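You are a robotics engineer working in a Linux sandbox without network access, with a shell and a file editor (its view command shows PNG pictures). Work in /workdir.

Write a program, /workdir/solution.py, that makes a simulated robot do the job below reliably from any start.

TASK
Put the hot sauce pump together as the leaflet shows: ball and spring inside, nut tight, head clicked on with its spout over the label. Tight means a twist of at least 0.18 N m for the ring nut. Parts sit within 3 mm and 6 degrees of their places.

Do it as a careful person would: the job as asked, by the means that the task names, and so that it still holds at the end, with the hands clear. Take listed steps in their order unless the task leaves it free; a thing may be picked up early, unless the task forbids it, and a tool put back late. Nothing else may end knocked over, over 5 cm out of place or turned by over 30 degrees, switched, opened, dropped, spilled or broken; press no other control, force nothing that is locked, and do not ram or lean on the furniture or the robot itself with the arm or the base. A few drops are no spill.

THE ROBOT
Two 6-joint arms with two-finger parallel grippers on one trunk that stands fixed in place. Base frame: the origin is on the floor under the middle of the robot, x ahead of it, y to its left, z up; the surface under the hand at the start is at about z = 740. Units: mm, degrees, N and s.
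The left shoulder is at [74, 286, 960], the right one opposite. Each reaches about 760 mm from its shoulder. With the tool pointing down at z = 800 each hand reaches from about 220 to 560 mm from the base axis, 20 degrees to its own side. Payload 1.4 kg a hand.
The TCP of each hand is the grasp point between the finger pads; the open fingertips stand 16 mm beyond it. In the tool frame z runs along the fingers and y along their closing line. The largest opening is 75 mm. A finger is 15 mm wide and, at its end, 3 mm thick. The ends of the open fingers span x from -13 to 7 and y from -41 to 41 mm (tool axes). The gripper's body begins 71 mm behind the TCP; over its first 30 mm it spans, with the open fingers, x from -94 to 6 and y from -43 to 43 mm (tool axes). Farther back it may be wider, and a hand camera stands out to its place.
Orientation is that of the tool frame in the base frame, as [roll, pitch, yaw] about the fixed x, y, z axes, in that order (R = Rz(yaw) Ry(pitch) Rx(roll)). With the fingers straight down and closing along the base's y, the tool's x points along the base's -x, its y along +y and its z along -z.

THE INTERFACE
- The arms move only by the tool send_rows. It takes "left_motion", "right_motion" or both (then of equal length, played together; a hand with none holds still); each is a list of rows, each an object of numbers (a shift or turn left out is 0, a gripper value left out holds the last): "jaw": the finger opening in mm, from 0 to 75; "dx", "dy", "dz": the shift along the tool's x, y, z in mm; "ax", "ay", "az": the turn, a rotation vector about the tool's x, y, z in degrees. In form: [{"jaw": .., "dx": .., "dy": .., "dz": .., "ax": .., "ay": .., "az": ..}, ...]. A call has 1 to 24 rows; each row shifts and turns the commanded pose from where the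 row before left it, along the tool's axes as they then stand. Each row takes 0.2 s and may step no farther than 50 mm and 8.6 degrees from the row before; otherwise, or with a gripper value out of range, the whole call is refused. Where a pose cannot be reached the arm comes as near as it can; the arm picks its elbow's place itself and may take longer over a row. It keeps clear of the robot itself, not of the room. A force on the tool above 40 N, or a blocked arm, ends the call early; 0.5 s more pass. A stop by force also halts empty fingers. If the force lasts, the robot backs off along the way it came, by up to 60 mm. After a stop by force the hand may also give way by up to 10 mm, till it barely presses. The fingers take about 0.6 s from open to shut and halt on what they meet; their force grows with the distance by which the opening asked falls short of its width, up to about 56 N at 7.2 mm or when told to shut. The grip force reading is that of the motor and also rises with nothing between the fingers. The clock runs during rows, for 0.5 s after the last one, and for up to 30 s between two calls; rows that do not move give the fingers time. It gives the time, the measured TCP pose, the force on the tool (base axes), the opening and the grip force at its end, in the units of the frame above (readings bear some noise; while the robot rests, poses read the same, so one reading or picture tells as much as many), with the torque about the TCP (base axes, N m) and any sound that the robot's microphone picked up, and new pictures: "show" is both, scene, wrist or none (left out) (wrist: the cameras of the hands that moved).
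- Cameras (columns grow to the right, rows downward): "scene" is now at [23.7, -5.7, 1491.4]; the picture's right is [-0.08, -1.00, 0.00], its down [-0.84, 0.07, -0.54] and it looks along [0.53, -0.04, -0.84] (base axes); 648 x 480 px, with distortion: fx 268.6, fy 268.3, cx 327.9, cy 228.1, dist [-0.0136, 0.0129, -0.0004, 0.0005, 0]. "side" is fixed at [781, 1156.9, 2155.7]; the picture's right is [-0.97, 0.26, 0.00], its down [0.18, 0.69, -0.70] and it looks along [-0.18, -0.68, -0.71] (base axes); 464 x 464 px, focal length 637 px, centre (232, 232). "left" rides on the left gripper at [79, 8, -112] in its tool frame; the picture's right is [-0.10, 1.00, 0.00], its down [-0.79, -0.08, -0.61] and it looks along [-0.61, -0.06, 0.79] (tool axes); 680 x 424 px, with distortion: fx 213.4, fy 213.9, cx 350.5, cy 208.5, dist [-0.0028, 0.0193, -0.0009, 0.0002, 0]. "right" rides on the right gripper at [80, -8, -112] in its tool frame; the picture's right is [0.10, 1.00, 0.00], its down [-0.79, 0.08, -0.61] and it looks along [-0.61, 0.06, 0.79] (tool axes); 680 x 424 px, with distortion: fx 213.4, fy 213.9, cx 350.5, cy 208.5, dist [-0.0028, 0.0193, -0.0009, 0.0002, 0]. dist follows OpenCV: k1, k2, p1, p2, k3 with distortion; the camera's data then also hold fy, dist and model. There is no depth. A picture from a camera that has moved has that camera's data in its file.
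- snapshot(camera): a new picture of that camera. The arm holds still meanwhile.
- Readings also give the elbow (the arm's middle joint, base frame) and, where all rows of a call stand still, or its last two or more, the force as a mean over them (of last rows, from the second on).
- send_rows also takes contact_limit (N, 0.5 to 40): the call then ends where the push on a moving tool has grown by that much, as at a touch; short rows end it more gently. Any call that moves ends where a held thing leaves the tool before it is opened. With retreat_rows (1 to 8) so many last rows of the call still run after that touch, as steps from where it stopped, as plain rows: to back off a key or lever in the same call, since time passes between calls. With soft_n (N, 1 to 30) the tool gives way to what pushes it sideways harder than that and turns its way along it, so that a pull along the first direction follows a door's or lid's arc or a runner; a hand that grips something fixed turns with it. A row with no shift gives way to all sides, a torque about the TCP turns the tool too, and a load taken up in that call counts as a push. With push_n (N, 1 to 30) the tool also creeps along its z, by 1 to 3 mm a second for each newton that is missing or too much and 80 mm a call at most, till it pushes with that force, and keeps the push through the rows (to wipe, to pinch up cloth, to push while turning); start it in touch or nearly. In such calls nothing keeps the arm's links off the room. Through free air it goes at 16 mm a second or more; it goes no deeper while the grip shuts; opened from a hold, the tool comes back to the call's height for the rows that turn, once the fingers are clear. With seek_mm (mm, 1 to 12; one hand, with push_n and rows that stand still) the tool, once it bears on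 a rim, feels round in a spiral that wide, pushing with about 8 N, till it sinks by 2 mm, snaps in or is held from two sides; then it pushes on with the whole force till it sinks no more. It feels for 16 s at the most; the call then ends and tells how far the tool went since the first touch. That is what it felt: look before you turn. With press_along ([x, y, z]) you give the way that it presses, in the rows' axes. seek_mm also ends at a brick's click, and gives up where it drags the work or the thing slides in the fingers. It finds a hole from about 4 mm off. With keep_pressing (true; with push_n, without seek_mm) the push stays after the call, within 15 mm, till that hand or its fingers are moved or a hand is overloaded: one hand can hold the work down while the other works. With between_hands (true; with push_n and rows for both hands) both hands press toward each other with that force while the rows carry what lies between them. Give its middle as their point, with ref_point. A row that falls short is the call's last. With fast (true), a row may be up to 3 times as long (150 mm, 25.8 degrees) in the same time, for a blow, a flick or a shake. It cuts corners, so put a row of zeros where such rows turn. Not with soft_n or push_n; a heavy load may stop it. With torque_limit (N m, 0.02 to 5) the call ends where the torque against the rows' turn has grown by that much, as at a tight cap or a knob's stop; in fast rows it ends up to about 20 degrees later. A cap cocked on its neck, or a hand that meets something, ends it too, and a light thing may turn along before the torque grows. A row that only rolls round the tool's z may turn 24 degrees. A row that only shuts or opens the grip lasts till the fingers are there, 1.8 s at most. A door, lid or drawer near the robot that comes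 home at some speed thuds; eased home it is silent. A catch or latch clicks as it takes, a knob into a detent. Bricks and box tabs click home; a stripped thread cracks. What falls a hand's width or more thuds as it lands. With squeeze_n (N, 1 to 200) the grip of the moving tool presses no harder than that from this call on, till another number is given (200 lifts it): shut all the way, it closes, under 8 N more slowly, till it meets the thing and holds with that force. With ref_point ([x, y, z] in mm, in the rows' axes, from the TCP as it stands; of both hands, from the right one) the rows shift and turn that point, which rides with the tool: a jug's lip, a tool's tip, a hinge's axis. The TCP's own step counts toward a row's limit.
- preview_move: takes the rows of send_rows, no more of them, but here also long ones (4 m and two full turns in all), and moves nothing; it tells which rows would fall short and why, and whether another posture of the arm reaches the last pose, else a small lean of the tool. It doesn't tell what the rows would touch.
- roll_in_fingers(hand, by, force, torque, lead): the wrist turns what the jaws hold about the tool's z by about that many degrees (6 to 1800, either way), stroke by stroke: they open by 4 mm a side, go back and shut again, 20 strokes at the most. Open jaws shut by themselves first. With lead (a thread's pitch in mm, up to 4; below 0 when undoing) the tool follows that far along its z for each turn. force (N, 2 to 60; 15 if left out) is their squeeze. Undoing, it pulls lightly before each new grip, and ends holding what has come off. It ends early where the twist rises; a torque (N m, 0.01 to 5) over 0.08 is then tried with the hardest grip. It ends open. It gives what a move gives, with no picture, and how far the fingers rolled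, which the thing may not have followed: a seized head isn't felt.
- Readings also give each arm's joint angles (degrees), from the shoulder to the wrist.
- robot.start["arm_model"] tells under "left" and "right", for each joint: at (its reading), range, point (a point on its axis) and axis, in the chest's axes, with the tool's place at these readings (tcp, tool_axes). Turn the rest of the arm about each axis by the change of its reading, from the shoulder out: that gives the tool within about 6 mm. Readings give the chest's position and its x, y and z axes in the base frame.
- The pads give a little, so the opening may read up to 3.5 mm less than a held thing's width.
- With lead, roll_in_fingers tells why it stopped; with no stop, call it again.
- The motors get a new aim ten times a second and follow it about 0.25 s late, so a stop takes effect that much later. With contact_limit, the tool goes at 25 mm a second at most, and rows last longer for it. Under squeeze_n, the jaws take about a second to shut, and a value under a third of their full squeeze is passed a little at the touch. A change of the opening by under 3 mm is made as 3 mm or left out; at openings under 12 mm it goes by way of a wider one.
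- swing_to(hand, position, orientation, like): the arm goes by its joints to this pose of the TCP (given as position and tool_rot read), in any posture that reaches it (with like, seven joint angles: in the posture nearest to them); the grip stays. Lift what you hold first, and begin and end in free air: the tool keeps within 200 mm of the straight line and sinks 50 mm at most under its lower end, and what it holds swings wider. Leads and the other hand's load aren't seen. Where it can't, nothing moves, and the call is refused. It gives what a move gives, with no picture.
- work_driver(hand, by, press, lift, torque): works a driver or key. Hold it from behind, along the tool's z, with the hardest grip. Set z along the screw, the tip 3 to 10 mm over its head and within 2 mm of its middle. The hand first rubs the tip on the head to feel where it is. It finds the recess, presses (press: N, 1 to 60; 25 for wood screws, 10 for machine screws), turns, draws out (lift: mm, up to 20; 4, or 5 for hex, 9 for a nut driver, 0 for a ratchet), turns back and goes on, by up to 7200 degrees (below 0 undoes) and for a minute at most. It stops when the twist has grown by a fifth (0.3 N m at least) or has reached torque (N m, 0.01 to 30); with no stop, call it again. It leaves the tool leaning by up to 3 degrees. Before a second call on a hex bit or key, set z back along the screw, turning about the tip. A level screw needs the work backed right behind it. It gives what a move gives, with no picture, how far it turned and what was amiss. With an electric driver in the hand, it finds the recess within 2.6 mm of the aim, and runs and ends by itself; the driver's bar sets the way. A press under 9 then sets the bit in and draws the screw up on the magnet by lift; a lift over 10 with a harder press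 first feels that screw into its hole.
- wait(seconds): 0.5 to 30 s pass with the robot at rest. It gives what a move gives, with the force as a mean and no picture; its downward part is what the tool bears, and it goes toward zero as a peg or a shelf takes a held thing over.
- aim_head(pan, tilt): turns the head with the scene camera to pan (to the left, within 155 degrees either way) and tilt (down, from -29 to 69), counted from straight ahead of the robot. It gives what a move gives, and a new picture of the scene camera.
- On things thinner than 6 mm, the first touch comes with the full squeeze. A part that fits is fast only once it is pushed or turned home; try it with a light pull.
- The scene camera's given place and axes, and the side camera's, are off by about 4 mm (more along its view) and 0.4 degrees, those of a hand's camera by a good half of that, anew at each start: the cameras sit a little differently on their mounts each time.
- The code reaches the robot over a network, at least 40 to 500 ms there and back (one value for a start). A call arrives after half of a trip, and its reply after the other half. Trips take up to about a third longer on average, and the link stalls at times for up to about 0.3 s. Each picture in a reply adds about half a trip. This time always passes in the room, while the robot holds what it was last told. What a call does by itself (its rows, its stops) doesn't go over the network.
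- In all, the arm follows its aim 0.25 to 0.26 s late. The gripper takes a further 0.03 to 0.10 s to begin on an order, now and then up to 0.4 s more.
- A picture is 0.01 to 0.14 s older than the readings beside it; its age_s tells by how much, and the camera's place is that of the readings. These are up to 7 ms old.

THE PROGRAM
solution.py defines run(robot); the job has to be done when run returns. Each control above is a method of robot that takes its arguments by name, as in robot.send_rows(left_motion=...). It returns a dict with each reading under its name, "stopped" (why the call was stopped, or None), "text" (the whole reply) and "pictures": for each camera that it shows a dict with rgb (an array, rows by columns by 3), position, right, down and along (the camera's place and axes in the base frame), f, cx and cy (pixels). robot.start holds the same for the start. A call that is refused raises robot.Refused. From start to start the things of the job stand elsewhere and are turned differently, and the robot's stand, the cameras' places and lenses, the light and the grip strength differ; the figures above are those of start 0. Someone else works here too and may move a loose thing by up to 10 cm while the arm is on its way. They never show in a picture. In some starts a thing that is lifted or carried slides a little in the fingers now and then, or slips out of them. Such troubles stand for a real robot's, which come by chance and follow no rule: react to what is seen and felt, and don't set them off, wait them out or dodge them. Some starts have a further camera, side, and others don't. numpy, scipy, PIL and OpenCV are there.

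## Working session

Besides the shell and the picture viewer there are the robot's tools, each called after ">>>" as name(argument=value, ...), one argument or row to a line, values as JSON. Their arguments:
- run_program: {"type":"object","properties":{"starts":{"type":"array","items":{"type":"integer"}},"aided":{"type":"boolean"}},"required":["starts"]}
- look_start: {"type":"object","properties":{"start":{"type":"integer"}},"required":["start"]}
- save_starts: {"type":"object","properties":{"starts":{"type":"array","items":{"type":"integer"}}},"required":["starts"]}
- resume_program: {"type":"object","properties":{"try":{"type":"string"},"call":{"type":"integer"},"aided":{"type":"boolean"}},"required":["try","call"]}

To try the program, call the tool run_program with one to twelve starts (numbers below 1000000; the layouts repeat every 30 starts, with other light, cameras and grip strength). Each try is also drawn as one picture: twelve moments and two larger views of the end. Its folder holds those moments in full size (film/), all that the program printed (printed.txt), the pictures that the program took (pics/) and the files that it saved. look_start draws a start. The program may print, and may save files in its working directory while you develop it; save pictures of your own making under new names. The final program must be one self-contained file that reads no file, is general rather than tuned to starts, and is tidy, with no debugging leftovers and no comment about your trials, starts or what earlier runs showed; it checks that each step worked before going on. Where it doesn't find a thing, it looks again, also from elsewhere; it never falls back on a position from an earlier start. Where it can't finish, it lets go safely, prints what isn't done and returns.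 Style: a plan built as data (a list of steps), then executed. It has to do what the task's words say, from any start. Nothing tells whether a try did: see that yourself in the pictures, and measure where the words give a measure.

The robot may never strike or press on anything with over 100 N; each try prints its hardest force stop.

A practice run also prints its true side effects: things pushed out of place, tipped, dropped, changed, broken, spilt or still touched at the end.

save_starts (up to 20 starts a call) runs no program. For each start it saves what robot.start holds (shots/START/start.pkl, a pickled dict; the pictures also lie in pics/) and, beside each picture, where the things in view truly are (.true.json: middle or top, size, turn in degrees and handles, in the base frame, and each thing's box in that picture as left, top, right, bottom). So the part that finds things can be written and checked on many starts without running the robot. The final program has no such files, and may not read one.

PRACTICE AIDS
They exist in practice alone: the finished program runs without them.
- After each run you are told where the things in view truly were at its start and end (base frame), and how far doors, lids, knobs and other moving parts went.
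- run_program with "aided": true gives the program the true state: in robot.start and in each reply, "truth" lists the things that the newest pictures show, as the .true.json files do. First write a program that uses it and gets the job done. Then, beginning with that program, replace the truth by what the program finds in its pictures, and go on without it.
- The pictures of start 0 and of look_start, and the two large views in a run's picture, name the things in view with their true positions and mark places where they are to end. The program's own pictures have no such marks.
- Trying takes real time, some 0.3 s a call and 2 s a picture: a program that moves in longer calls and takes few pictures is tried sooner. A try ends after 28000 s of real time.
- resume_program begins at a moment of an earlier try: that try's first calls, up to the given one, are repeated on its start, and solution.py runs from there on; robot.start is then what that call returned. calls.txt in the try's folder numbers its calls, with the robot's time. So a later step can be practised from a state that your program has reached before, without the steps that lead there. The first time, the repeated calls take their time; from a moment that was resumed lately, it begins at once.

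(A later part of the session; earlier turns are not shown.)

```bash
cd /workdir && cat src/i_eyes.py src/j_find.py src/k_scout.py
```

```text
# --------------------------------------------------------------------------- looking

TRACKING_RANGE = 430.0


class Eyes:
    def __init__(self, rig, world):
        self.rig, self.world = rig, world
        self.finger_fits = dict.fromkeys(HANDS, 0)
        self.view, self.scores, self.open_view = None, {}, {}
        self.ignored = {LEAFLET}
        for hand in HANDS:
            picture = rig.reply["pictures"][hand]
            axes = Rotation.from_matrix(np.c_[picture["right"], picture["down"], picture["along"]]).as_matrix()
            seat = inverse(rig.read_pose(hand)) @ frame(picture["position"], axes)
            world.put(camera_of(hand), world.pose(hand) @ seat, CAMERA_SEAT, hand)

    def develop(self, hand):
        """The hand's picture in the latest reply, with its own gripper left out."""
        world, opening = self.world, self.rig.width(hand)
        view = View(self.rig.reply["pictures"][hand])
        if self.finger_fits[hand] < 4 and opening > 70:
            fit = world.fit(view, hand, hand, finger_outline(opening))
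            if fit.score > 0.55:
                world.absorb(hand, hand, fit)
                self.finger_fits[hand] += 1
        view.cover([carry(inverse(world.nodes[camera_of(hand)].pose), hull) for hull in gripper_hulls(opening)])
        if opening > 70:
            self.open_view[hand] = view
        return view

    def study(self, hand, ignore=None):
        """Bring what is known up to date from the latest picture; gives the score of each thing that it should show."""
        world = self.world
        self.view, self.scores = self.develop(hand), {}
        for name in world.known():
            eye = inverse(world.seen_from(name, camera_of(hand))[0])[:3, 3]
            edge_on = name == JAR and eye[2] < KINDS[JAR].height + 20
            if name not in self.ignored and name != ignore and norm(eye) < TRACKING_RANGE and not edge_on:
                self.track(hand, name)
        return self.scores

    def track(self, hand, name, closely=False):
        """Fit a thing where it is expected; if it is loose and fits badly there, also a little way off.
        A held thing looks the same in every picture, so its fit counts only when asked for or when it has slid."""
        world, parent = self.world, self.world.nodes[name].parent
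        fit, news = world.fit(self.view, hand, name), closely or parent != hand
        if fit.edges is None or fit.edges.share < 0.2:
            return
        if (fit.score < 0.68 or fit.surprise > 3.5) and parent not in KINDS:
            strict = world.cov.copy()
            steepness = unit(world.pose(camera_of(hand))[:3, 3] - world.pose(name)[:3, 3])[2]
            world.slacken(name, 1.0 if parent else min(steepness / 0.55, 1.0) ** 2)
            if parent != hand and max(self.scores.values(), default=0) < 0.68:
                world.slacken(hand)
            shifted = world.fit(self.view, hand, name)
            turned = norm(gap(shifted.pose, world.seen_from(name, camera_of(hand))[0])[3:]) if parent == hand else 0.0
            if shifted.score > max(fit.score + (0.08 if fit.surprise < 3.5 else -0.02), np.interp(turned, (3, 12), (0.48, 0.62))):
                fit, news = shifted, True
            else:
                world.cov = strict
        self.scores[name] = fit.score
        if news and fit.score > GOOD_FIT:
            world.absorb(hand, name, fit)

    def look(self, hand):
        self.rig.hold(hand, show="wrist")
        return self.study(hand)


# --------------------------------------------------------------------------- finding things
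# Each picture's cue is laid over level slices above the table and averaged with the other pictures'.
# Where a slice shows the thing's cross-section, its edges are fitted to tell whether it is really there.

CELL = 3.0
WORK_AREA = np.array([(190.0, -660.0), (860.0, 560.0)])
GROUND = np.stack(np.meshgrid(*[np.arange(low, high, CELL) for low, high in WORK_AREA.T], [TABLE], indexing="ij"), -1)[:, :, 0]
SEARCH_RANGE = 680.0
LEAFLET_FROM = 560.0


def cue_image(view, cue, table_colour):
    red, green, blue = np.moveaxis(view.colour / table_colour + 0.05, -1, 0)
    if cue == "dark":
        return step_up(-np.maximum.reduce([red, green, blue]), -0.72, 0.1)
    if cue == "white":
        return step_up(np.minimum.reduce([red, green, blue]), 1.22, 0.1)
    if cue == "red":
        return step_up(1 - green / red, 0.3, 0.1) * step_up(blue / green, 0.8, 0.1)
    if cue == "blue":
        return step_up(1 - red / blue, 0.25, 0.1)
    if cue == "bench":
        return np.maximum(step_up(1 - blue / red, 0.2, 0.08), step_up(1 - np.maximum(red, blue) / green, 0.1, 0.05))
    return step_up(view.texture(1.2), 0.55, 0.3)


def stances(name):
    """Poses in which a thing may rest over the origin, each with the heights at which to look for it."""
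    kind = KINDS[name]
    yaws = np.arange(-125, -55, 2.5) if name == LEAFLET else np.arange(0, kind.symmetry or 1, 7.5)
    found = [(frame(axes=turn(yaw * Z)), kind.levels) for yaw in yaws]
    if kind.lying:
        found += [(frame(axes=turn(yaw * Z)) @ on_side(name), (round(kind.lying[0] - 2),)) for yaw in range(0, 360, 15)]
    return found


def cross_section(name, stance, level):
    """Weights that compare a slice's cells within the thing with those around it."""
    kind = KINDS[name]
    reach = int((max(kind.radius, kind.height / 2 * is_lying(stance)) + 24) / CELL)
    cells = CELL * np.stack(np.mgrid[-reach:reach + 1, -reach:reach + 1], -1)
    shape = Shape(kind.shape.solids[:1]) if name in BULKY else kind.shape
    outside = shape.distance(carry(inverse(stance), np.dstack([cells, np.full(cells.shape[:2], level)])))
    within, around = outside < 1, (outside > 7) & (outside < 17)
    return (within / within.sum()).astype(np.float32), (around / around.sum()).astype(np.float32)


def slice_at(cells, evidence):
    """The share of the pictures that show the cue, and that show a bench, at each cell."""
    sums = np.tile((0.02, 0.0, 0.1), cells.shape[:2] + (1,))
    for view, back, images in evidence:
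        ahead = carry(back, cells)
        distance = np.linalg.norm(ahead, axis=-1)
        seen = (distance < SEARCH_RANGE) & (ahead[..., 2] > 0.42 * distance)
        values = sampled(images, view.pixels(ahead[seen]))
        values[:, :2] *= values[:, 2:]
        sums[seen] += values * nearness(distance[seen])[:, None]
    return (sums[..., :2] / sums[..., 2:]).astype(np.float32)


def nearness(distance):
    return (400 / np.maximum(distance, 240)) ** 2


@dataclass
class Shot:
    hand: str
    joints: np.ndarray
    view: View


@dataclass
class Candidate:
    pose: np.ndarray
    match: float        # how well the slices show it
    score: float = 0.0  # how well its edges fit

    def rating(self):
        return self.score + 0.25 * self.match


def distinct(name, a, b):
    """Whether two poses of a thing differ by more than a fit would make up."""
    kind = KINDS[name]
    step = gap(a @ frame(kind.height / 2 * Z), b @ frame(kind.height / 2 * Z))
    turned = abs(wrap(step[5], kind.symmetry)) if kind.symmetry else angle_between(a[:3, 2], b[:3, 2])
    return norm(np.r_[step[:3] / 22, turned / 45]) > 1


class Finder:
    def __init__(self, world):
        self.world = world

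    def floors(self, name):
        """The cells of each level surface on which a thing may stand, and which of them are free."""
        world = self.world
        others = world.standing()
        raised = -world.nodes[JAR].pose[2, 3] if world.nodes[JAR].parent == name else 0.0
        floors = [(GROUND + raised * Z, GROUND[..., 0] > (LEAFLET_FROM if name == LEAFLET else 0))]
        for other in others:
            if KINDS[other].plate and name not in BULKY:
                pose = world.pose(other)
                i, j = np.maximum((pose[:2, 3] - 130 - WORK_AREA[0]) // CELL, 0).astype(int)
                cells = GROUND[i:i + 87, j:j + 87] + (pose[2, 3] + KINDS[other].plate - TABLE) * Z
                floors.append((cells, KINDS[other].shape.solids[0].across(carry(inverse(pose), cells)) < 4))
        for cells, free in floors:
            for other in others:
                free &= KINDS[other].shape.distance(carry(inverse(world.pose(other)), cells + 7 * Z)) > 3.5
        return floors

    def unexplained(self, shot, cue):
        """The part of a picture that shows neither the gripper nor anything known, flat tops apart."""
        world, free = self.world, shot.view.free.copy()
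        for name in world.known():
            pose, kind = inverse(world.camera_at(shot)) @ world.pose(name), KINDS[name]
            for solid in kind.shape.solids[:1 if name == BOARD else None]:
                ahead = carry(pose, Shape([solid]).edges(inverse(pose)[:3, 3], 6.0)[0])
                ahead = ahead[(ahead[:, 2] > 20) & (np.linalg.norm(ahead[:, :2], axis=1) < 6 * ahead[:, 2])]
                if len(ahead) > 2:
                    hull = cv2.convexHull(np.round(shot.view.pixels(ahead)).astype(np.int32))
                    cv2.polylines(free, [hull], True, 0, 9)
                    if not (kind.plate and solid is kind.shape.solids[0] and cue != kind.cue):
                        cv2.fillConvexPoly(free, hull, 0)
        return free

    def evidence(self, shots, cue):
        """For each picture: its view, the base frame in its camera's, and the images of the cue, of the benches
        beside the table and of what is unexplained."""
        found = []
        for shot in shots:
            table_colour = self.table_colour(shot)
            images = [cue_image(shot.view, key, table_colour) for key in (cue, "bench")] + [self.unexplained(shot, cue)]
            found.append((shot.view, inverse(self.world.camera_at(shot)), np.dstack(images).astype(np.float32)))
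        return found

    def table_colour(self, shot):
        ahead = carry(inverse(self.world.camera_at(shot)), GROUND[20:160:6, 30:-30:6])
        pixels = shot.view.pixels(ahead[shot.view.shows(ahead)])
        return np.median(sampled(shot.view.colour, pixels) if len(pixels) > 20 else shot.view.colour[:200].reshape(-1, 3), 0)

    def guesses(self, name, shots, middle, radius):
        """The likeliest poses of a thing within the radius of a place: standing, lying, or showing only its foot."""
        evidence, options = self.evidence(shots, KINDS[name].cue), stances(name)
        peaks = {"standing": [], "foot": [], "lying": []}
        for cells, free in self.floors(name):
            free &= np.linalg.norm((cells - middle)[..., :2], axis=-1) < radius
            slices = {z: slice_at(cells + z * Z, evidence) for z in {z for _, levels in options for z in levels}}
            for stance, levels in options:
                sections = [cross_section(name, stance, level) for level in levels]
                matches = [cv2.filter2D(slices[z][..., 0], -1, a - b) for z, (a, b) in zip(levels, sections)]
                on_bench = cv2.filter2D(slices[levels[0]][..., 1], -1, sections[0][1])
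                sorts = {"lying" if is_lying(stance) else "standing": np.mean(matches, 0)}
                sorts.update({"foot": matches[0]} if len(levels) > 1 else {})
                for sort, match in sorts.items():
                    match = free * (match - on_bench)
                    tops = (match == ndimage.maximum_filter(match, 9)) & (match > max(0.6 * match.max(), 0.12))
                    peaks[sort] += [Candidate(frame(cells[i, j]) @ stance, match[i, j])
                                    for i, j in np.argwhere(tops[4:-4, 4:-4]) + 4]
        found = []
        for most, group in zip((4, 3, 3), peaks.values()):
            group.sort(key=lambda peak: -peak.match)
            room = len(found) + most
            for peak in group:
                if len(found) < room and peak.match > 0.65 * group[0].match:
                    if all(distinct(name, peak.pose, other.pose) for other in found):
                        found.append(peak)
        return found

    def trial(self, name, pose, shots, most):
        """A copy of the world with the thing fitted to the pictures that show it best, and their mean score."""
        world = copy.deepcopy(self.world)
        world.put(name, pose, ON_TABLE)
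        kind, ranked, total, weights = KINDS[name], [], 0.0, 0.05
        for shot in shots:
            ahead = inverse(world.camera_at(shot)) @ pose
            if norm(ahead[:3, 3]) < SEARCH_RANGE:
                world.revisit(shot)
                share = edges_in(shot.view, kind.shape, ahead, world.blockers(camera_of(shot.hand), name), 6.0).share
                ranked.append((share ** 2 * nearness(norm(ahead[:3, 3])), shot))
        for weight, shot in sorted(ranked, key=lambda entry: -entry[0])[:most]:
            if weight > 0.08:
                world.revisit(shot)
                fit = world.fit(shot.view, shot.hand, name)
                if fit.score > GOOD_FIT:
                    world.absorb(shot.hand, name, fit)
                total, weights = total + weight * fit.score, weights + weight
        for hand in HANDS:
            world.revisit(Shot(hand, self.world.joints[hand], None))
        return total / weights, world

    def candidates(self, name, shots, middle, radius):
        """The poses at which the pictures may show a thing that is not known, the best first."""
        found = self.guesses(name, shots, middle, radius)
        for candidate in found:
            candidate.score, world = self.trial(name, candidate.pose, shots, 4)
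            candidate.pose = world.pose(name)
        return sorted(found, key=lambda candidate: -candidate.rating())

    def accept(self, name, pose, shots):
        self.world.adopt(self.trial(name, pose, shots, 12)[1])

    def label_vote(self, shots):
        """Above zero if the pictures show the label on the side of the jar where it is expected, or none opposite."""
        vote = 0.0
        for side in (1, -1):
            red, weight = 0.0, 0.0
            for shot in shots:
                pose = inverse(self.world.camera_at(shot)) @ self.world.pose(JAR)
                ahead = carry(pose, LABEL * (side, side, 1))
                facing = side * pose[:3, 1] @ unit(ahead.mean(0))
                seen = shot.view.shows(ahead)
                if facing > 0.1 and seen.sum() > 6:
                    image = cue_image(shot.view, "red", self.table_colour(shot))
                    red += facing * sampled(image, shot.view.pixels(ahead[seen])).sum() / len(seen)
                    weight += facing * seen.mean()
            vote += side * (red - 0.2 * weight) / max(weight, 1.0)
        return vote


# --------------------------------------------------------------------------- going round and searching

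# Heading toward the middle, reach, height, tilt and roll of the tool for a first look over the table.
SURVEY = ((-25, 300, 1000, 2, 0), (-12, 430, 1000, 14, 15), (20, 440, 1000, 15, -10),
          (22, 260, 1000, -2, 0), (45, 420, 1000, 12, -35), (55, 330, 980, 0, 35))
OUTLOOKS = [(heading, reach, height, np.interp(reach, (300, 540), (0, 35)), roll) for heading, reach, height, roll in
            itertools.product(range(-45, 76, 15), range(220, 541, 80), (905, 990), (-55, 0, 55))]
NEARBY = 170.0
SURE_FIT = 0.56


def outlook(hand, heading, reach, height, tilt, roll):
    m = MIRROR[hand]
    place = flat(SHOULDER[hand]) + reach * toward(m * heading) + height * Z
    return posture_for(hand, frame(place, pointing(m * heading, tilt) @ turn(m * roll * Z)))


class Scout:
    def __init__(self, robot):
        self.world = World()
        self.rig = Rig(robot, self.world)
        self.eyes = Eyes(self.rig, self.world)
        self.planner = Planner(self.world)
        self.finder = Finder(self.world)
        self.last_seen = {}

    def note(self, *things):
        pass

    def travel(self, hand, posture, **options):
        rig = self.rig
        if room_in_joints(posture) < -2:
            raise Trouble(f"the {hand} arm cannot reach that far")
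        rig.trim[hand] = np.zeros(6)
        rig.play(hand, self.planner.route(hand, rig.goal[hand], posture, rig.width(hand)), **options)

    def is_parked(self, hand):
        return np.abs(self.rig.goal[hand] - PARKED).max() < 5

    def park(self, hand):
        if not self.is_parked(hand):
            self.travel(hand, PARKED)
            self.rig.anchor(hand)

    def go_to(self, hand, pose):
        """Make way for a hand, take it to a pose and look from there."""
        self.park(other_hand(hand))
        self.travel(hand, posture_for(hand, pose))
        self.rig.anchor(hand)
        return self.settle(hand, pose, fade=8)

    def settle(self, hand, pose, ignore=None, **options):
        """Ease to a pose in free air and look from there."""
        self.rig.ease(hand, pose, show="wrist", **options)
        self.rig.learn_sag(hand)
        return self.eyes.study(hand, ignore)

    def tour(self, stops):
        """A picture from each of these hands and postures."""
        shots = []
        for hand, posture in sorted(stops, key=lambda stop: (stop[0], stop[1][0])):
            self.park(other_hand(hand))
            if self.rig.width(hand) < OPEN - 3:
                self.rig.set_jaw(hand, OPEN)
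            self.travel(hand, posture, show="wrist")
            self.eyes.study(hand)
            shots.append(Shot(hand, self.world.joints[hand], self.eyes.view))
        return shots

    def visible(self, hand, tool, points):
        """Which of the points a hand's camera would show from a tool pose."""
        world = self.world
        camera = tool @ world.nodes[camera_of(hand)].pose
        seen = self.eyes.open_view[hand].shows(carry(inverse(camera), points))
        for name in world.known():
            back = inverse(tool @ world.nodes[name].pose if name == world.held_by(hand) else world.pose(name))
            seen[seen] = KINDS[name].shape.depth(carry(back, camera[:3, 3]), carry(back, points[seen])) < 0.5
        return seen

    def best_outlooks(self, points, count):
        """Hands and postures that between them see the points from close by and from several sides."""
        world, obstacles, stops, sight = self.world, self.planner.obstacles(), [], []
        for hand in HANDS:
            postures = np.array([outlook(hand, *entry) for entry in OUTLOOKS])
            postures = postures[room_in_joints(postures) > 5]
            for posture in postures[self.planner.clearance(hand, postures, hand_spheres(OPEN), obstacles) > 28]:
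                tool = tool_pose(hand, posture)
                distances = np.linalg.norm(points - carry(tool, world.nodes[camera_of(hand)].pose[:3, 3]), axis=1)
                stops.append((hand, posture))
                sight.append(self.visible(hand, tool, points) * np.minimum(230 / distances, 1) ** 2)
        chosen, sight, wanted = [], np.array(sight), np.ones(len(points))
        places = np.array([tool_pose(*stop)[:3, 3] for stop in stops])
        for _ in range(count):
            best = (sight @ wanted).argmax()
            chosen.append(stops[best])
            wanted = wanted * (1 - 0.7 * sight[best])
            sight[np.linalg.norm(places - places[best], axis=1) < 70] *= 0.1
        return chosen

    def lose(self, name):
        """Note that a thing, with all that it carries, is not where it was thought to be."""
        world = self.world
        self.last_seen[name] = place = world.pose(name)[:3, 3]
        if name == world.root(JAR):
            top = max(world.pose(part)[2, 3] + KINDS[part].height for part in world.known() if world.root(part) == name)
            self.planner.shunned[name] = (Shape([Round(195, TABLE, top)]), frame(flat(place)), math.inf)
        world.forget(name)

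    def search(self, name):
        """Unless a thing is known, look for it: round its last place, then all over the table. Tells if it is known."""
        world, shots = self.world, []
        likely = self.last_seen.get(name, world.pose(BOARD)[:3, 3] if BOARD in world.known() else None)
        for middle, radius, count in ((likely, NEARBY, 5), (TABLE * Z, math.inf, 14)):
            if name not in world.known() and middle is not None:
                cells = GROUND[:170:10, ::10].reshape(-1, 3) + 20 * Z
                cells = cells[np.linalg.norm((cells - middle)[:, :2], axis=1) < 0.7 * radius]
                shots += self.tour(self.best_outlooks(cells, count)) if len(cells) else []
                self.identify(name, shots, middle, radius)
        return name in world.known()

    def locate(self, name):
        if not self.search(name):
            raise Trouble(f"the {name} is nowhere to be seen")

    def locate_all(self):
        """Find whatever is missing, so that nothing gets put on it or pushed into it."""
        for name, kind in KINDS.items():
            if kind.pinch:
                self.locate(name)

    def identify(self, name, shots, middle=TABLE * Z, radius=math.inf):
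        """Find a thing in the pictures; where they leave a doubt, closer ones are added to them."""
        found = self.finder.candidates(name, shots, middle, radius)
        self.note("found", name, found)
        rivals = [other for other in found if other.rating() > found[0].rating() - 0.12][:3]
        if found and (found[0].score < SURE_FIT or any(distinct(name, found[0].pose, other.pose) for other in rivals)):
            places = np.array([carry(other.pose, KINDS[name].height / 2 * Z) for other in rivals])
            shots += self.tour(self.best_outlooks(places, 4))
            found = self.finder.candidates(name, shots, middle, radius)
            self.note("found", name, found)
        if found and found[0].score > GOOD_FIT + 0.05:
            self.finder.accept(name, found[0].pose, shots)
            self.planner.shunned.pop(name, None)
            if name == self.world.root(JAR):
                self.find_label(shots)

    def find_label(self, shots):
        """Turn the jar's frame so that the label is on its -y side."""
        world, vote = self.world, self.finder.label_vote(shots)
        if abs(vote) < 0.1:
            sides = carry(world.pose(JAR), [(0, -85, 65), (0, 85, 65)])
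            vote = self.finder.label_vote(shots + self.tour(self.best_outlooks(sides, 4)))
        self.note("label vote", vote)
        if vote < 0:
            node = world.nodes[world.root(JAR)]
            node.pose = node.pose @ frame(axes=turn(180 * Z))

    def survey(self):
        rig = self.rig
        for hand in HANDS:
            rig.anchor(hand)
            rig.play(hand, spaced(hand, [rig.goal[hand], np.r_[PARKED[0], RAISED[1:]]]))
            self.park(hand)
        shots = self.tour([(hand, outlook(hand, *entry)) for hand in HANDS for entry in SURVEY])
        for name in KINDS:
            if name == LEAFLET:
                for guess in self.finder.guesses(name, shots, TABLE * Z, math.inf)[:1]:
                    self.world.put(name, guess.pose, ON_TABLE)
            elif name not in self.world.known():
                self.identify(name, shots)
        self.locate_all()
```

```bash
cd /workdir && cat src/h_plan.py
```

```text
# --------------------------------------------------------------------------- choosing grips, places and paths

HEADINGS = np.arange(0.0, 360.0, 5.0)
TILTS = np.r_[-135.0:-60:15, -60:40:10, 38:60:3, 63, 68, 75:136:15]
PLATFORM = Shape([Block(250, 480, 0, 895, at=frame((-80, 0, 0))), Round(70, 895, 1500)])
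TABLE_FRONT = 215.0
SPOTS = np.array([(x, y, TABLE) for x in range(250, 560, 30) for y in range(-450, 361, 30)], float)
PARKED = np.array([-35.0, -10.0, 95.0, 70.0, 90.0, 0.0])
RAISED = np.array([0.0, 0.0, 72.0, 72.0, 90.0, 0.0])
HOVER = 45.0
LIFT = 35.0


@dataclass
class Margins:
    """What a grip has to leave free: degrees in the joints, and mm to the table, to obstacles and for lifting."""
    joints: float
    table: float
    room: float
    lift: float


AMPLE, TIGHT = Margins(3.5, 2.0, 2.0, LIFT), Margins(1.2, 0.0, -3.0, 15.0)


@dataclass
class Move:
    """A way to take a thing and to put it down: the tool's pose on it as it is taken, and the tool's at the end."""
    cost: float = math.inf
    hand: str = None
    pinch: Pinch = None
    grip: np.ndarray = None
    tool: np.ndarray = None

    def goal(self):
        return self.tool @ inverse(self.grip)


def cheapest(moves):
    return min([Move(), *moves], key=lambda move: move.cost)


def other_hand(hand):
    return HANDS[hand == HANDS[0]]


def reach_to(hand, points):
    return np.linalg.norm((points - SHOULDER[hand])[..., :2], axis=-1)


def is_lying(pose):
    return pose[2, 2] < 0.7


def on_table(pose):
    """The pose stood upright on the table."""
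    return frame(flat(pose[:3, 3]) + TABLE * Z, swing_onto(pose[:3, 2], Z) @ pose[:3, :3])


def on_side(name):
    """The pose of a thing that lies with its middle over the origin."""
    height, tilt = KINDS[name].lying
    return frame((0, KINDS[name].height / 2, height), turn(tilt * X))


def pad_point(pinch):
    """The middle of the pads in the tool frame."""
    return np.array([np.interp(pinch.depth, (4, 10), (1.0, -2.5)), 0.0, FINGER_TIP - pinch.depth])


def grips_for(pinch):
    """Tool poses in a thing's frame, for each heading and tilt."""
    pad, axes = pad_point(pinch), pointing(HEADINGS[:, None], TILTS)
    height = np.maximum(pinch.height, pinch.floor - (axes @ (FINGER_CORNERS - pad).T)[..., 2, :].min(-1))
    return frames(height[..., None] * Z - axes @ pad, axes)


def rim_grips():
    """Tool poses in the jar's frame that take it by a wall."""
    kind, grips = KINDS[JAR], []
    pot = kind.shape.solids[0]
    half = np.array([pot.half_x, pot.half_y, 0]) - pot.wall / 2
    for out, along in ((X, Y), (-X, Y), (Y, X), (-Y, X)):
        for share, way, tilt in itertools.product(np.arange(-0.6, 0.7, 0.2), (1, -1), (-15, 0, 15, 30, 45, 55, 65, 75)):
            axes = pointing(bearing(way * along), tilt)
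            grips.append(frame(half * (out + share * along) + kind.pinch.height * Z - axes @ pad_point(kind.pinch), axes))
    return np.array(grips)


def wide_opening(pinch):
    return min(OPEN, pinch.width + max(26, 42 - pinch.width))


def thing_spheres(name, pose):
    """Spheres that cover a thing at this pose."""
    kind = KINDS[name]
    if name == LID:
        spheres = [(x, y, 8, 14) for x in (-46, -23, 0, 23, 46) for y in (-66, -44, -22, 0, 22, 44, 66)]
    elif name == JAR:
        spheres = [(x, y, z, 13) for x in np.linspace(-44, 44, 5) for y in np.linspace(-64, 64, 7) for z in (10, 35, 100)]
    elif name == HEAD:
        spheres = [(0, 0, 15, 20)] + [(0, y, 14, 14) for y in (-30, -52, -74, -94)]
    else:
        r = min(kind.radius, kind.height / 2)
        ring = spokes(6) * (kind.radius - r) if kind.radius > r + 3 else np.zeros((1, 3))
        spheres = [(x, y, z, r) for x, y, _ in ring for z in np.linspace(r, kind.height - r, int(kind.height / r))]
    spheres = np.array(spheres, float)
    return np.c_[carry(pose, spheres[:, :3]), spheres[:, 3]]


def room_around(spheres, obstacles):
    """The least distance from the spheres to the obstacles."""
    return min([math.inf] + [(shape.distance(carry(inverse(pose), spheres[:, :3])) - spheres[:, 3]).min()
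                             for shape, pose, _ in obstacles])


def spaced(hand, stops, pace=26.0):
    """Postures on the way through the stops, a row's length apart."""
    path = [stops[0]]
    for a, b in zip(stops, stops[1:]):
        fine = tool_pose(hand, a + np.linspace(0, 1, 9)[:, None] * (b - a))
        steps = np.abs([gap(p, q) for p, q in zip(fine, fine[1:])]).sum(0)
        count = math.ceil(max(norm(steps[:3]) / pace, norm(steps[3:]) / 6.5, np.abs(b - a).max() / 7))
        path += [a + (b - a) * (i + 1) / count for i in range(count)]
    return np.array(path + [stops[-1]])


class Planner:
    def __init__(self, world):
        self.world, self.margins = world, AMPLE
        self.shunned = {}       # the space in which each lost bulky thing may now stand
        self.failed = []        # the hands and tool poses of the grips that were tried in vain since the last good one

    def daring(self):
        """A planner like this one for things that are hard to get at: it takes them high up, with tight margins."""
        planner = copy.copy(self)
        planner.margins = TIGHT
        return planner

    def pinch_for(self, name, pose):
        kind = KINDS[name]
        if is_lying(pose):
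            return kind.side_pinch
        if self.margins is TIGHT and kind.height > 15:
            return replace(kind.pinch, height=0.6 * kind.pinch.height + 0.4 * kind.height, depth=5)
        return kind.pinch

    def obstacle(self, name, pose=None):
        """A thing's shape, pose and outer radius."""
        kind = KINDS[name]
        return kind.shape, self.world.pose(name) if pose is None else pose, math.hypot(kind.radius, kind.height)

    def obstacles(self, without=None):
        standing = [name for name in self.world.standing() if name != without]
        return [(PLATFORM, np.eye(4), math.inf), *self.shunned.values(), *map(self.obstacle, standing)]

    def clearance(self, hand, postures, spheres, obstacles, other_posture=PARKED, floor=TABLE):
        """The least distance from the arm and its spheres to the table, the obstacles and the other arm."""
        centres, radii = arm_spheres(hand, postures, spheres)
        room = centres[..., 2] - floor
        for shape, pose, reach in obstacles:
            near = np.linalg.norm(centres - pose[:3, 3], axis=-1) < reach + radii + 40
            if near.any():
                room[near] = np.minimum(room[near], shape.distance(carry(inverse(pose), centres[near])))
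        for centre, radius in zip(*arm_spheres(other_hand(hand), other_posture, np.array([(-20, 0, -90, 125.0)]))):
            room = np.minimum(room, np.linalg.norm(centres - centre, axis=-1) - radius)
        return (room - radii).min(-1)

    def costs(self, hand, tools, rise, opening, obstacles, allowed=True):
        """The cost of each tool pose, which must also work when raised and when drawn back."""
        variants = [tools, frames(tools[..., :3, 3] + rise * Z, tools[..., :3, :3])]
        variants += [tools @ frame(-back * Z) for back in (HOVER / 2, HOVER)]
        postures = posture_for(hand, np.stack(variants, -3))
        room = room_in_joints(postures).min(-1)
        cost = np.full(room.shape, np.inf)
        able = (room > self.margins.joints) & allowed
        if able.any():
            spheres = hand_spheres(opening)
            spheres[spheres[:, 2] > 5, 3] -= 4
            above = self.clearance(hand, postures[able][:, 0], spheres, [])
            clear = np.minimum(self.clearance(hand, postures[able], spheres, obstacles, floor=-math.inf), 16)
            wrist = np.abs(postures[able][:, 0] - JOINT_ZERO)
            fair = 60 / np.minimum(room[able], 20) + wrist[:, 4] / 12 + wrist[:, 5] / 40 + 20 / np.clip(above, 1, 16)
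            fair += 40 / np.maximum(clear.min(-1) + 0.2 * clear.mean(-1), 1) + 5 * np.maximum(2 - clear.min(-1), 0)
            cost[able] = np.where((clear.min(-1) > self.margins.room) & (above > self.margins.table), fair, np.inf)
        for tried_hand, tried in self.failed:
            cost += 5 * (tried_hand == hand) * (np.linalg.norm((tools - tried) * (1, 1, 1, 0.012), axis=(-2, -1)) < 0.5)
        return cost

    def best_move(self, name, pose, goals, rise=LIFT, steepest=180.0):
        """The cheapest way to take a thing from a pose to one of the goals."""
        kind, obstacles, moves = KINDS[name], self.obstacles(name), []
        pinch = self.pinch_for(name, pose)
        grips, opening = grips_for(pinch), wide_opening(pinch)

        def level(at):
            return np.abs((at @ grips)[..., 2, 1]) < (0.1 if is_lying(at) else 1.0)

        for hand in HANDS:
            lean = np.degrees(np.arccos(np.clip(-(pose @ grips)[..., 2, 2], -1, 1)))
            pick = lean / 5 + self.costs(hand, pose @ grips, self.margins.lift, opening, obstacles + [self.obstacle(name, pose)],
                                         level(pose) & (np.abs(TILTS) <= steepest) & (lean < 80))
            for goal in goals if np.isfinite(pick).any() else ():
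                useful = np.isfinite(pick) if kind.symmetry else np.isfinite(pick).any(0)
                place = self.costs(hand, goal @ grips, rise, opening, obstacles, useful & level(goal))
                spun = np.indices(place.shape)[0] if kind.symmetry else np.broadcast_to(place.argmin(0), place.shape)
                total = pick + np.take_along_axis(place, spun, 0)
                i, j = np.unravel_index(total.argmin(), total.shape)
                moves.append(Move(total[i, j], hand, pinch, grips[i, j], goal @ grips[spun[i, j], j]))
        return cheapest(moves)

    def free_spots(self, name, hands, reserved=(), lying=False):
        """Lists of poses in which a thing may be put at one free place each, the handiest places first."""
        kind, obstacles = KINDS[name], self.obstacles(name) + list(reserved)
        room = np.min([shape.distance(carry(inverse(pose), SPOTS + z * Z)) for shape, pose, _ in obstacles for z in (7, 100)], 0)
        stretch = np.min([np.abs(reach_to(hand, SPOTS) - 320) for hand in hands], 0)
        cost = np.linalg.norm(SPOTS - self.world.pose(name)[:3, 3], axis=1) / 250 + (stretch / 70) ** 2
        stance, period = (on_side(name), 360) if lying else (np.eye(4), kind.symmetry or 1)
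        taken = []
        for spot in SPOTS[np.argsort(cost + 150 / np.clip(room, 1, 110))]:
            if all(norm(spot - other) > 40 for other in taken) and len(taken) < 40:
                poses = [frame(spot, turn(yaw * Z)) @ stance for yaw in np.arange(0, period, 30)]
                footprints = [thing_spheres(name, pose) for pose in poses]
                poses = [pose for pose, spheres in zip(poses, footprints)
                         if (spheres[:, 0] - spheres[:, 3]).min() > TABLE_FRONT and room_around(spheres, obstacles) > 22]
                if poses:
                    taken.append(spot)
                    yield poses

    def relay(self, name, hands, onward=lambda pose: 0.0, reserved=()):
        """The best move to a free place near these hands; onward gives the cost of going on from there.
        A lying thing is stood up, or else laid where it can be stood up from."""
        pose = self.world.pose(name)

        def search(lying, further):
            moves = []
            for goals in self.free_spots(name, hands, reserved, lying):
                for some in [[goal] for goal in goals] if lying else [goals]:
                    move = self.best_move(name, pose, some)
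                    if move.hand:
                        move.cost += min(further(move.goal()), 100.0) + 0.4 * len(moves)
                        moves.append(move)
                if sum(move.cost < 100 for move in moves) >= 4:
                    break
            return cheapest(moves)

        move = search(False, onward)
        if move.hand or not is_lying(pose):
            return move
        upright = [goals[0] for goals in itertools.islice(self.free_spots(name, hands, reserved), 5)]
        return search(True, lambda laid: self.best_move(name, laid, upright).cost)

    def resting_place(self, hand, name):
        """A pose on the table to which a hand can bring what it holds."""
        held, obstacles = self.world.nodes[name].pose, self.obstacles()
        for lying in (False, True) if KINDS[name].lying else (False,):
            for goals in self.free_spots(name, [hand], lying=lying):
                spins = (0,) if KINDS[name].symmetry else HEADINGS
                goals = np.array([goal @ frame(axes=turn(spin * Z)) for goal in goals for spin in spins])
                costs = self.costs(hand, goals @ inverse(held), LIFT, OPEN, obstacles)
                if np.isfinite(costs.min()):
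                    return goals[costs.argmin()]
        raise Trouble(f"there is no place to put the {name} down")

    def vantages(self, hand, name, tool, drawback):
        """Tool poses near this one at which the hand's camera has bare table behind the held thing, the best first;
        drawback gives a further cost of a pose."""
        nodes, obstacles, kind = self.world.nodes, self.obstacles(), KINDS[name]
        tools = frames(tool[:3, 3] + np.concatenate([r * spokes(12) for r in (50, 90, 130)]), tool[:3, :3])
        costs = self.costs(hand, tools, 0, OPEN, obstacles)
        for i, pose in enumerate(tools):
            eye, middle = (pose @ nodes[camera_of(hand)].pose)[:3, 3], carry(pose @ nodes[name].pose, kind.height / 2 * Z)
            stretch = np.linspace(1, (eye[2] - TABLE) / (eye[2] - middle[2]), 12)[:, None]
            sight = np.c_[eye + stretch * (middle - eye), stretch * min(kind.radius + 6, 60 if name in BULKY else 30)]
            clutter = max(-room_around(sight, obstacles), TABLE_FRONT + sight[-1, 3] - sight[-1, 0], 0)
            costs[i] += norm(pose[:3, 3] - tool[:3, 3]) / 40 + clutter / 2 + drawback(pose)
        found = []
        for pose in tools[np.argsort(costs)[:np.isfinite(costs).sum()]]:
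            if all(norm(pose[:3, 3] - other[:3, 3]) > 80 for other in found):
                found.append(pose)
        return found[:3] or [tool]

    def jar_path(self):
        """The stops on the jar's cheapest way to where an arm can stand over it, and the parts in that way."""
        pose, others = self.world.pose(JAR), [name for name in self.world.standing() if name != JAR]
        body = thing_spheres(JAR, frame(axes=pose[:3, :3]))
        shifts = np.stack(np.mgrid[-480:61:15, -330:331:15], -1)
        places = pose[:3, 3] + np.dstack([shifts, np.zeros(shifts.shape[:2])])
        centres = places[:, :, None] + body[:, :3]
        room = np.array([(shape.distance(carry(inverse(at), centres)) - body[:, 3]).min(-1)
                         for shape, at, _ in map(self.obstacle, others)])
        start = np.argwhere(~shifts.any(-1))[0]
        hits = room < np.minimum(20, room[:, start[0], start[1]] - 1)[:, None, None]
        crowds = room < np.where([is_lying(self.world.pose(name)) for name in others], 130, 40)[:, None, None]
        prices = np.array([math.inf if KINDS[name].pinch is None else 1.5 + (name in BULKY) for name in others])
        nearer, farther = np.sort([reach_to(hand, places) for hand in HANDS], 0)
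        comfort = np.maximum(nearer - 350, 0) / 25 + 4 * step_up(farther, 455, 20)
        fit = (nearer > 250) & (nearer < 405) & ((centres[..., 0] - body[:, 3]).min(-1) > TABLE_FRONT)
        best = (math.inf, None, None)
        for end in np.argwhere(fit):
            for stops in ([start, end], [start, (end[0], start[1]), end], [start, (start[0], end[1]), end]):
                line = np.concatenate([np.linspace(a, b, 30) for a, b in zip(stops, stops[1:])])
                cells = line.round().astype(int)
                blocking = hits[:, cells[:, 0], cells[:, 1]].any(1)
                blocking |= crowds[:, end[0], end[1]] & np.isfinite(prices) & (end != start).any()
                steps = 15 * np.linalg.norm(np.diff(line, axis=0), axis=1)
                length = steps @ (1 + np.maximum(nearer[cells[1:, 0], cells[1:, 1]] - 520, 0) / 40)
                cost = comfort[tuple(end)] + length / 120 + 0.6 * (length > 0) * len(stops) + prices[blocking].sum()
                if cost < best[0]:
                    best = (cost, [places[tuple(stop)] for stop in stops], list(itertools.compress(others, blocking)))
        if best[1] is None:
            raise Trouble("the jar cannot be brought within reach")
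        return best[1:]

    def lane(self, stops):
        """Obstacles that keep the jar's way free, and some room round its last stop."""
        axes, pot = self.world.pose(JAR)[:3, :3], KINDS[JAR].shape.solids[0]
        places = [(place, 6) for a, b in zip(stops, stops[1:]) for place in np.linspace(a, b, int(norm(b - a) / 30) + 2)]
        return [(Shape([Block(pot.half_x + room, pot.half_y + room, 0, pot.high)]), frame(place, axes), math.inf)
                for place, room in places + [(stops[-1], 30)]]

    def best_drag(self, end):
        """The best grip on the jar's wall for sliding it toward a place, and how far that grip takes it."""
        pose, grips, pinch, moves = self.world.pose(JAR), rim_grips(), KINDS[JAR].pinch, []
        way, obstacles = flat(end - pose[:3, 3]), self.obstacles(JAR)
        levers = grips[:, :3, 3] @ pose[:3, :3].T
        awkward = np.abs(np.cross(unit(way), levers)[:, 2]) / 25 - levers @ unit(way) / 40 + 12 * (1 + grips[:, 2, 2])
        for hand in HANDS:
            cost = self.costs(hand, pose @ grips, 0, wide_opening(pinch), obstacles + [self.obstacle(JAR)])
            for share in (0.25, 0.5, 0.75, 1.0):
                there = moved(pose, share * way) @ grips
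                cost = np.maximum(cost, self.costs(hand, there, 0, wide_opening(pinch), obstacles, np.isfinite(cost)))
                i = (cost + awkward).argmin()
                moves.append(Move(cost[i] + awkward[i] + 30 * (1 - share), hand, pinch, grips[i], there[i]))
        return cheapest(moves)

    def exits(self, hand, posture):
        """Ways out of a posture, as lists of stops: straight up for a stretch, then some way toward the raised posture."""
        pose = tool_pose(hand, posture)
        rises = posture_for(hand, frames(pose[:3, 3] + np.arange(30, 181, 30)[:, None] * Z, pose[:3, :3]))
        stops = [posture, *itertools.takewhile(lambda rise: room_in_joints(rise) > 0, rises)]
        return [stops[:count] + [stops[count - 1] + share * (RAISED - stops[count - 1]) * (0, 1, 1, 1, 0.5, 0)]
                for count in range(1, len(stops) + 1) for share in (0, 0.15, 0.3, 0.55, 1)]

    def route(self, hand, start, end, opening):
        """Postures that lead from start to end, as directly as leaves room."""
        held, spheres, obstacles = self.world.held_by(hand), hand_spheres(opening), self.obstacles()
        if held:
            spheres = np.r_[spheres, thing_spheres(held, self.world.nodes[held].pose)]
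        ends, other = np.array([start, end]), self.world.posture(other_hand(hand))
        at_ends = np.minimum(self.clearance(hand, ends, spheres, obstacles, other), 28) - 3

        def spare(stops):
            path = spaced(hand, stops)
            away = np.linalg.norm(tool_pose(hand, path)[:, None, :3, 3] - tool_pose(hand, ends)[:, :3, 3], axis=-1)
            needed = np.minimum((at_ends + 0.2 * away).min(1), 28)
            return min((self.clearance(hand, path, spheres, obstacles, other) - needed).min(), 0)

        def length(stops):
            return np.linalg.norm(np.diff(tool_pose(hand, spaced(hand, stops))[:, :3, 3], axis=0), axis=1).sum()

        best, most = [start, end], spare([start, end])
        if most < 0:
            leaving, arriving = ([(length(way), spare(way), way) for way in self.exits(hand, posture)] for posture in ends)
            pairs = sorted(itertools.product(leaving, arriving), key=lambda pair: pair[0][0] + pair[1][0])
            for (_, out_spare, out), (_, in_spare, into) in pairs:
                if min(out_spare, in_spare) > most:
                    room = min(out_spare, in_spare, spare([out[-1], into[-1]]))
                    if room > most:
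                        best, most = out + into[::-1], room
        if most < -12:
            raise Trouble(f"there is no free way for the {hand} arm")
        return spaced(hand, best)[1:]
```

```bash
cd /workdir && cat src/l_handling.py src/n_main.py
```

```text
# --------------------------------------------------------------------------- taking, carrying and putting down

IN_HAND = (0.8, 0.25, 0.8, 0.6, 1.5, 1.0)
PUT_DOWN = (3.0, 3.0, 0.15, 0.1, 0.1, 3.0)
DRAGGED = (15.0, 15.0, 0.15, 0.1, 0.1, 6.0)
PICK_TOLERANCE = (1.8, 2.5, 1.6)
JAR_FRICTION = 6.0
LOW_VIEW = 33.0         # with the tool leaning more than this, its camera sees things nearly edge on


def first_in_reach(hand, poses):
    return next((pose for pose in poses if room_in_joints(posture_for(hand, pose)) > 0), poses[-1])


def raised(hand, pose):
    return first_in_reach(hand, [moved(pose, rise * Z) for rise in (80, 65, 50, 30, 0)])


class Handler(Scout):
    def __init__(self, robot):
        super().__init__(robot)
        self.pinch = dict.fromkeys(HANDS)

    def expect(self, hand, name):
        """Make sure that the latest picture, or one from close by, shows a thing where it should be."""
        start = self.rig.target(hand)
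        others = [start @ frame((12, 0, -10)), raised(hand, start @ frame((0, 10, -15)))]
        while self.eyes.scores.get(name, 0) <= GOOD_FIT:
            if not others:
                self.give_lost(name)
            self.settle(hand, others.pop(0), fade=6)

    def give_lost(self, name):
        if self.world.nodes[name].parent is None:
            self.lose(name)
        raise Trouble(f"the {name} is not where it was")

    def holds(self, hand):
        pinch = self.pinch[hand]
        return pinch is not None and max(pinch.width - 5, 0.4 * pinch.width) < self.rig.width(hand) < pinch.width + 3.5

    def close_on(self, name, move):
        """Bring the open fingers round a thing, watching it, and shut them."""
        hand, rig, world = move.hand, self.rig, self.world

        def tool(back=0.0):
            return world.pose(name) @ move.grip @ frame(-back * Z)

        self.planner.failed.append((hand, tool()))
        rig.set_jaw(hand, wide_opening(move.pinch))
        self.go_to(hand, raised(hand, tool(HOVER)) if angle_between(tool()[:3, 2], -Z) > LOW_VIEW else tool(HOVER))
        self.expect(hand, name)
        for back in (HOVER, HOVER / 2):
            if norm(gap(rig.target(hand), tool(back))[:3]) > 15:
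                if self.settle(hand, tool(back), fade=10).get(name, 1) < GLIMPSE:
                    self.expect(hand, name)
                    self.settle(hand, tool(back), fade=10)
        for attempt in range(6):
            scores = self.settle(hand, tool(), shake=0.9)
            miss = carry(inverse(world.pose(hand)), tool()[:3, 3])
            self.note("pick miss", miss)
            if scores.get(name, 1) < GLIMPSE:
                self.give_lost(name)
            off = (np.abs(miss) / PICK_TOLERANCE).max() / (1 + 0.15 * attempt + (name == JAR))
            if off < 1:
                break
        if off > 2:
            raise Trouble(f"the fingers do not get round the {name}")
        self.pinch[hand] = move.pinch
        rig.set_jaw(hand, 0, squeeze_n=move.pinch.squeeze)
        rig.hold(hand, 2)
        self.note("grip", rig.width(hand), rig.reply[hand + "_grip_force"])
        if not self.holds(hand):
            raise Trouble(f"the fingers did not close on the {name}")
        self.planner.failed.clear()

    def pick(self, name, move):
        hand, rig, world = move.hand, self.rig, self.world
        self.close_on(name, move)
        pose, tool = world.pose(name), world.pose(hand)
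        off_middle = carry(inverse(tool) @ pose, move.pinch.height * Z)[1]
        world.put(name, moved(pose, -off_middle * tool[:3, 1]), IN_HAND, hand)
        self.lift(hand, name)

    def lift(self, hand, name):
        """Raise the held thing straight up, until it is clear of all that it was in or on."""
        world, foot = self.world, self.world.pose(name)[:3, 3]
        tops = [world.pose(other)[2, 3] + KINDS[other].height for other in world.standing()
                if norm(flat(world.pose(other)[:3, 3] - foot)) < 20]
        rise = max([LIFT] + [top + 15 - foot[2] for top in tops])
        poses = [moved(self.rig.target(hand), share * rise * Z) for share in np.linspace(1, 0, 11)]
        self.settle(hand, first_in_reach(hand, poses), pace=4, fade=6)
        self.check_hold(hand, name)

    def check_hold(self, hand, name):
        if not self.holds(hand):
            raise Trouble(f"the {name} slipped out of the fingers")

    def shows_held(self, hand, name):
        """Tell whether the latest picture shows how the held thing sits in the fingers."""
        for slack in (0.0, 1.5):
            strict = self.world.cov.copy()
            self.world.slacken(name, slack)
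            self.eyes.track(hand, name, closely=True)
            if self.eyes.scores.get(name, 0) > GOOD_FIT or name == BALL:
                return True
            self.world.cov = strict
        return False

    def inspect(self, hand, name, tool):
        """Look at the held thing from places near a tool pose; tells whether the jar was seen too."""
        rim, held_seen, jar_seen = carry(self.world.pose(JAR), RIM), False, False

        def jar_hidden(pose):
            return 60 * max(0.45 - self.visible(hand, pose, rim).mean(), 0)

        for vantage in self.planner.vantages(hand, name, tool, jar_hidden):
            jar_seen |= self.go_to(hand, vantage).get(self.world.root(JAR), 0) > GOOD_FIT
            self.check_hold(hand, name)
            held_seen = held_seen or self.shows_held(hand, name)
            if held_seen and jar_seen:
                break
        if not held_seen:
            raise Trouble(f"the {name} has slid in the fingers")
        return jar_seen

    def tool_for(self, hand, name, goal):
        """The tool pose that brings the held thing to the goal."""
        return goal @ inverse(self.world.nodes[name].pose)

    def miss(self, name, goal):
        return gap(self.world.pose(name), goal)

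    def withdraw(self, hand, distance=HOVER):
        """Draw the hand back along its fingers, or else straight up, and look."""
        start = self.rig.target(hand)
        ways = [start @ frame(-share * distance * Z) for share in (1, 0.6)] + [moved(start, 0.6 * distance * Z), start]
        self.rig.trim[hand] = np.zeros(6)
        return self.settle(hand, first_in_reach(hand, ways), pace=5, fade=4, shake=0.8)

    def let_go(self, hand, name, pose, spread, parent=None):
        """Open the fingers, draw back, and tell whether the thing is seen at this pose."""
        opening = wide_opening(self.pinch[hand])
        self.rig.set_jaw(hand, min(self.pinch[hand].width + 8, opening))
        self.rig.set_jaw(hand, opening)
        self.pinch[hand] = None
        self.world.put(name, pose, spread, parent)
        return self.withdraw(hand).get(name, 0) > GOOD_FIT

    def set_down(self, hand, name, goal):
        def above(height):
            return moved(goal, height * Z)

        self.go_to(hand, self.tool_for(hand, name, above(LIFT - 5)))
        self.check_hold(hand, name)
        self.eyes.track(hand, name, closely=True)
        self.settle(hand, self.tool_for(hand, name, above(7)), fade=10)
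        depth = 0.5
        for _ in range(2):
            self.rig.ease(hand, self.tool_for(hand, name, above(-depth)), pace=2, shake=0.7, fade=6, show="wrist")
            self.eyes.study(hand)
            self.note("set down", self.miss(name, goal))
            if self.miss(name, goal)[2] < 2:
                break
            depth += self.miss(name, goal)[2]
        if not self.let_go(hand, name, moved(goal, flat(self.miss(name, goal))), PUT_DOWN):
            self.expect(hand, name)

    def relay(self, name, hands, **options):
        """Stand a thing at a free place near these hands."""
        move = self.planner.relay(name, hands, **options)
        if not move.hand:
            move = self.planner.daring().relay(name, hands, **options)
        if not move.hand:
            raise Trouble(f"neither hand can move the {name}")
        self.note("relay", name, move.hand, move.cost, move.goal()[:2, 3], angle_between(move.grip[:3, 2], -Z))
        self.pick(name, move)
        self.set_down(move.hand, name, move.goal())

    def drag_jar(self, end):
        """Slide the jar toward a place, as far as one grip on its wall takes it."""
        rig, world, move = self.rig, self.world, self.planner.best_drag(end)
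        if not move.hand:
            raise Trouble("neither hand can reach the jar")
        hand = move.hand
        self.note("drag", hand, move.cost, move.grip[:3, 3], angle_between(move.grip[:3, 2], -Z), move.goal()[:2, 3])
        self.close_on(JAR, move)
        start, grip = world.pose(hand), inverse(world.pose(hand)) @ world.pose(JAR)
        way = flat(move.goal()[:3, 3] - world.pose(JAR)[:3, 3])
        count, lag = math.ceil(norm(way) / 45), np.zeros(3)
        for step in range(1, count + 2):
            pose = moved(start, min(step / count, 1) * way)
            try:
                rig.ease(hand, pose, pace=5, shake=0.6, fade=2, force=JAR_FRICTION * unit(way) + 0.2 * lag)
            except Trouble:
                rig.anchor(hand)
                break
            behind = gap(pose, world.pose(hand))[:3]
            self.note("dragged", gap(pose, world.pose(hand)), lag, rig.reply[hand + "_wrist_force"])
            lag = np.clip(lag + behind, (-90, -90, -10), (90, 90, 10))
            if (step == count and norm(behind) < 15) or norm(behind) > 45 or norm(lag) > 80 or not self.holds(hand):
                break
        world.put(JAR, on_table(world.pose(hand) @ grip), DRAGGED)
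        rig.goal[hand] = world.posture(hand)
        rig.ease(hand, rig.target(hand), fade=8)
        if not self.let_go(hand, JAR, on_table(world.pose(hand) @ grip), DRAGGED):
            self.expect(hand, JAR)

    def fetch_jar(self):
        """Bring the jar to where an arm can stand over it; parts in its way are stood aside first."""
        for _ in range(12):
            self.locate_all()
            stops, blocking = self.planner.jar_path()
            self.note("jar path", np.array(stops)[:, :2].tolist(), blocking)
            ahead = [stop for stop in stops if norm(stop - self.world.pose(JAR)[:3, 3]) > 20]
            if not ahead:
                return
            if blocking:
                self.relay(blocking[0], HANDS, reserved=self.planner.lane(stops))
            else:
                self.drag_jar(ahead[0])
        raise Trouble("the jar does not come within reach")

    def put_back(self, hand, name):
        """Try to stand what a hand holds at a free place; tells whether it is out of the hand and known."""
        for _ in range(2):
            if self.world.held_by(hand) and self.holds(hand):
                try:
                    self.rig.anchor(hand)
                    self.lift(hand, name)
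                    self.set_down(hand, name, self.planner.resting_place(hand, name))
                    return True
                except Trouble as trouble:
                    print(f"putting the {name} back: {trouble}")
        return False

    def recover(self):
        """After trouble: put down what is still held, and take the hands out of the way."""
        for hand in HANDS:
            self.rig.hold(hand)
            if not self.put_back(hand, self.world.held_by(hand)) and not self.is_parked(hand):
                if self.world.held_by(hand):
                    self.lose(self.world.held_by(hand))
                if self.pinch[hand]:
                    self.rig.set_jaw(hand, max(wide_opening(self.pinch[hand]), self.rig.width(hand) + 8))
                self.pinch[hand] = None
                self.withdraw(hand)
                self.rig.anchor(hand)
# --------------------------------------------------------------------------- the job

ATTEMPTS = 10


@dataclass
class Step:
    what: str
    skill: callable
    fitting: Fitting = None


PLAN = [
    Step("find the parts", Worker.survey),
    Step("bring the jar within reach", Worker.fetch_jar),
    Step("put the lid on the jar", Worker.fit,
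         Fitting(LID, JAR, mouth=118, play=1.0, way=(106,), further=(), seat=105)),
    Step("put the barrel into the lid", Worker.fit,
         Fitting(BARREL, LID, mouth=35, play=1.2, way=(22, 9, -3, -16), further=(-35, -55), seat=-71)),
    Step("drop the ball into the barrel", Worker.fit,
         Fitting(BALL, BARREL, mouth=108, play=2.0, way=(), further=(), seat=11, steepest=30)),
    Step("put the spring into the barrel", Worker.fit,
         Fitting(SPRING, BARREL, mouth=109, play=1.0, way=(96,), further=(87,), seat=31)),
    Step("put the plunger into the barrel", Worker.fit,
         Fitting(PLUNGER, BARREL, mouth=109, play=0.7, way=(96, 84), further=(72,), seat=71)),
    Step("set the ring nut on the neck", Worker.fit,
         Fitting(NUT, LID, mouth=86, play=0.7, way=(70, 55, 38, 23), further=(), seat=25, guide=PLUNGER)),
    Step("tighten the ring nut", Worker.tighten),
    Step("put the portion collar over the rod", Worker.fit,
         Fitting(COLLAR, LID, mouth=86, play=0.8, way=(73, 56, 43), further=(37,), seat=37)),
    Step("click the head on", Worker.fit,
         Fitting(HEAD, LID, mouth=86, play=0.6, way=(73,), further=(), seat=66, steepest=10)),
    Step("turn the spout over the label", Worker.aim_spout),
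    Step("take the hands away", Worker.clear_hands),
]


def carry_out(worker, step):
    """Try a step until it works, recovering in between; tells whether it did."""
    for attempt in range(ATTEMPTS):
        try:
            if attempt:
                worker.recover()
            step.skill(worker, *[step.fitting] if step.fitting else [])
            return True
        except (Trouble, worker.rig.robot.Refused, ValueError) as trouble:
            print(f"{step.what}: {trouble}")
    return False


def run(robot):
    worker = Worker(robot)
    for index, step in enumerate(PLAN):
        if not carry_out(worker, step):
            print("Not done: " + "; ".join(step.what for step in PLAN[index:]) + ".")
            carry_out(worker, Step("let go and take the hands away", Worker.give_up))
            return
    print("The pump is together.")
```

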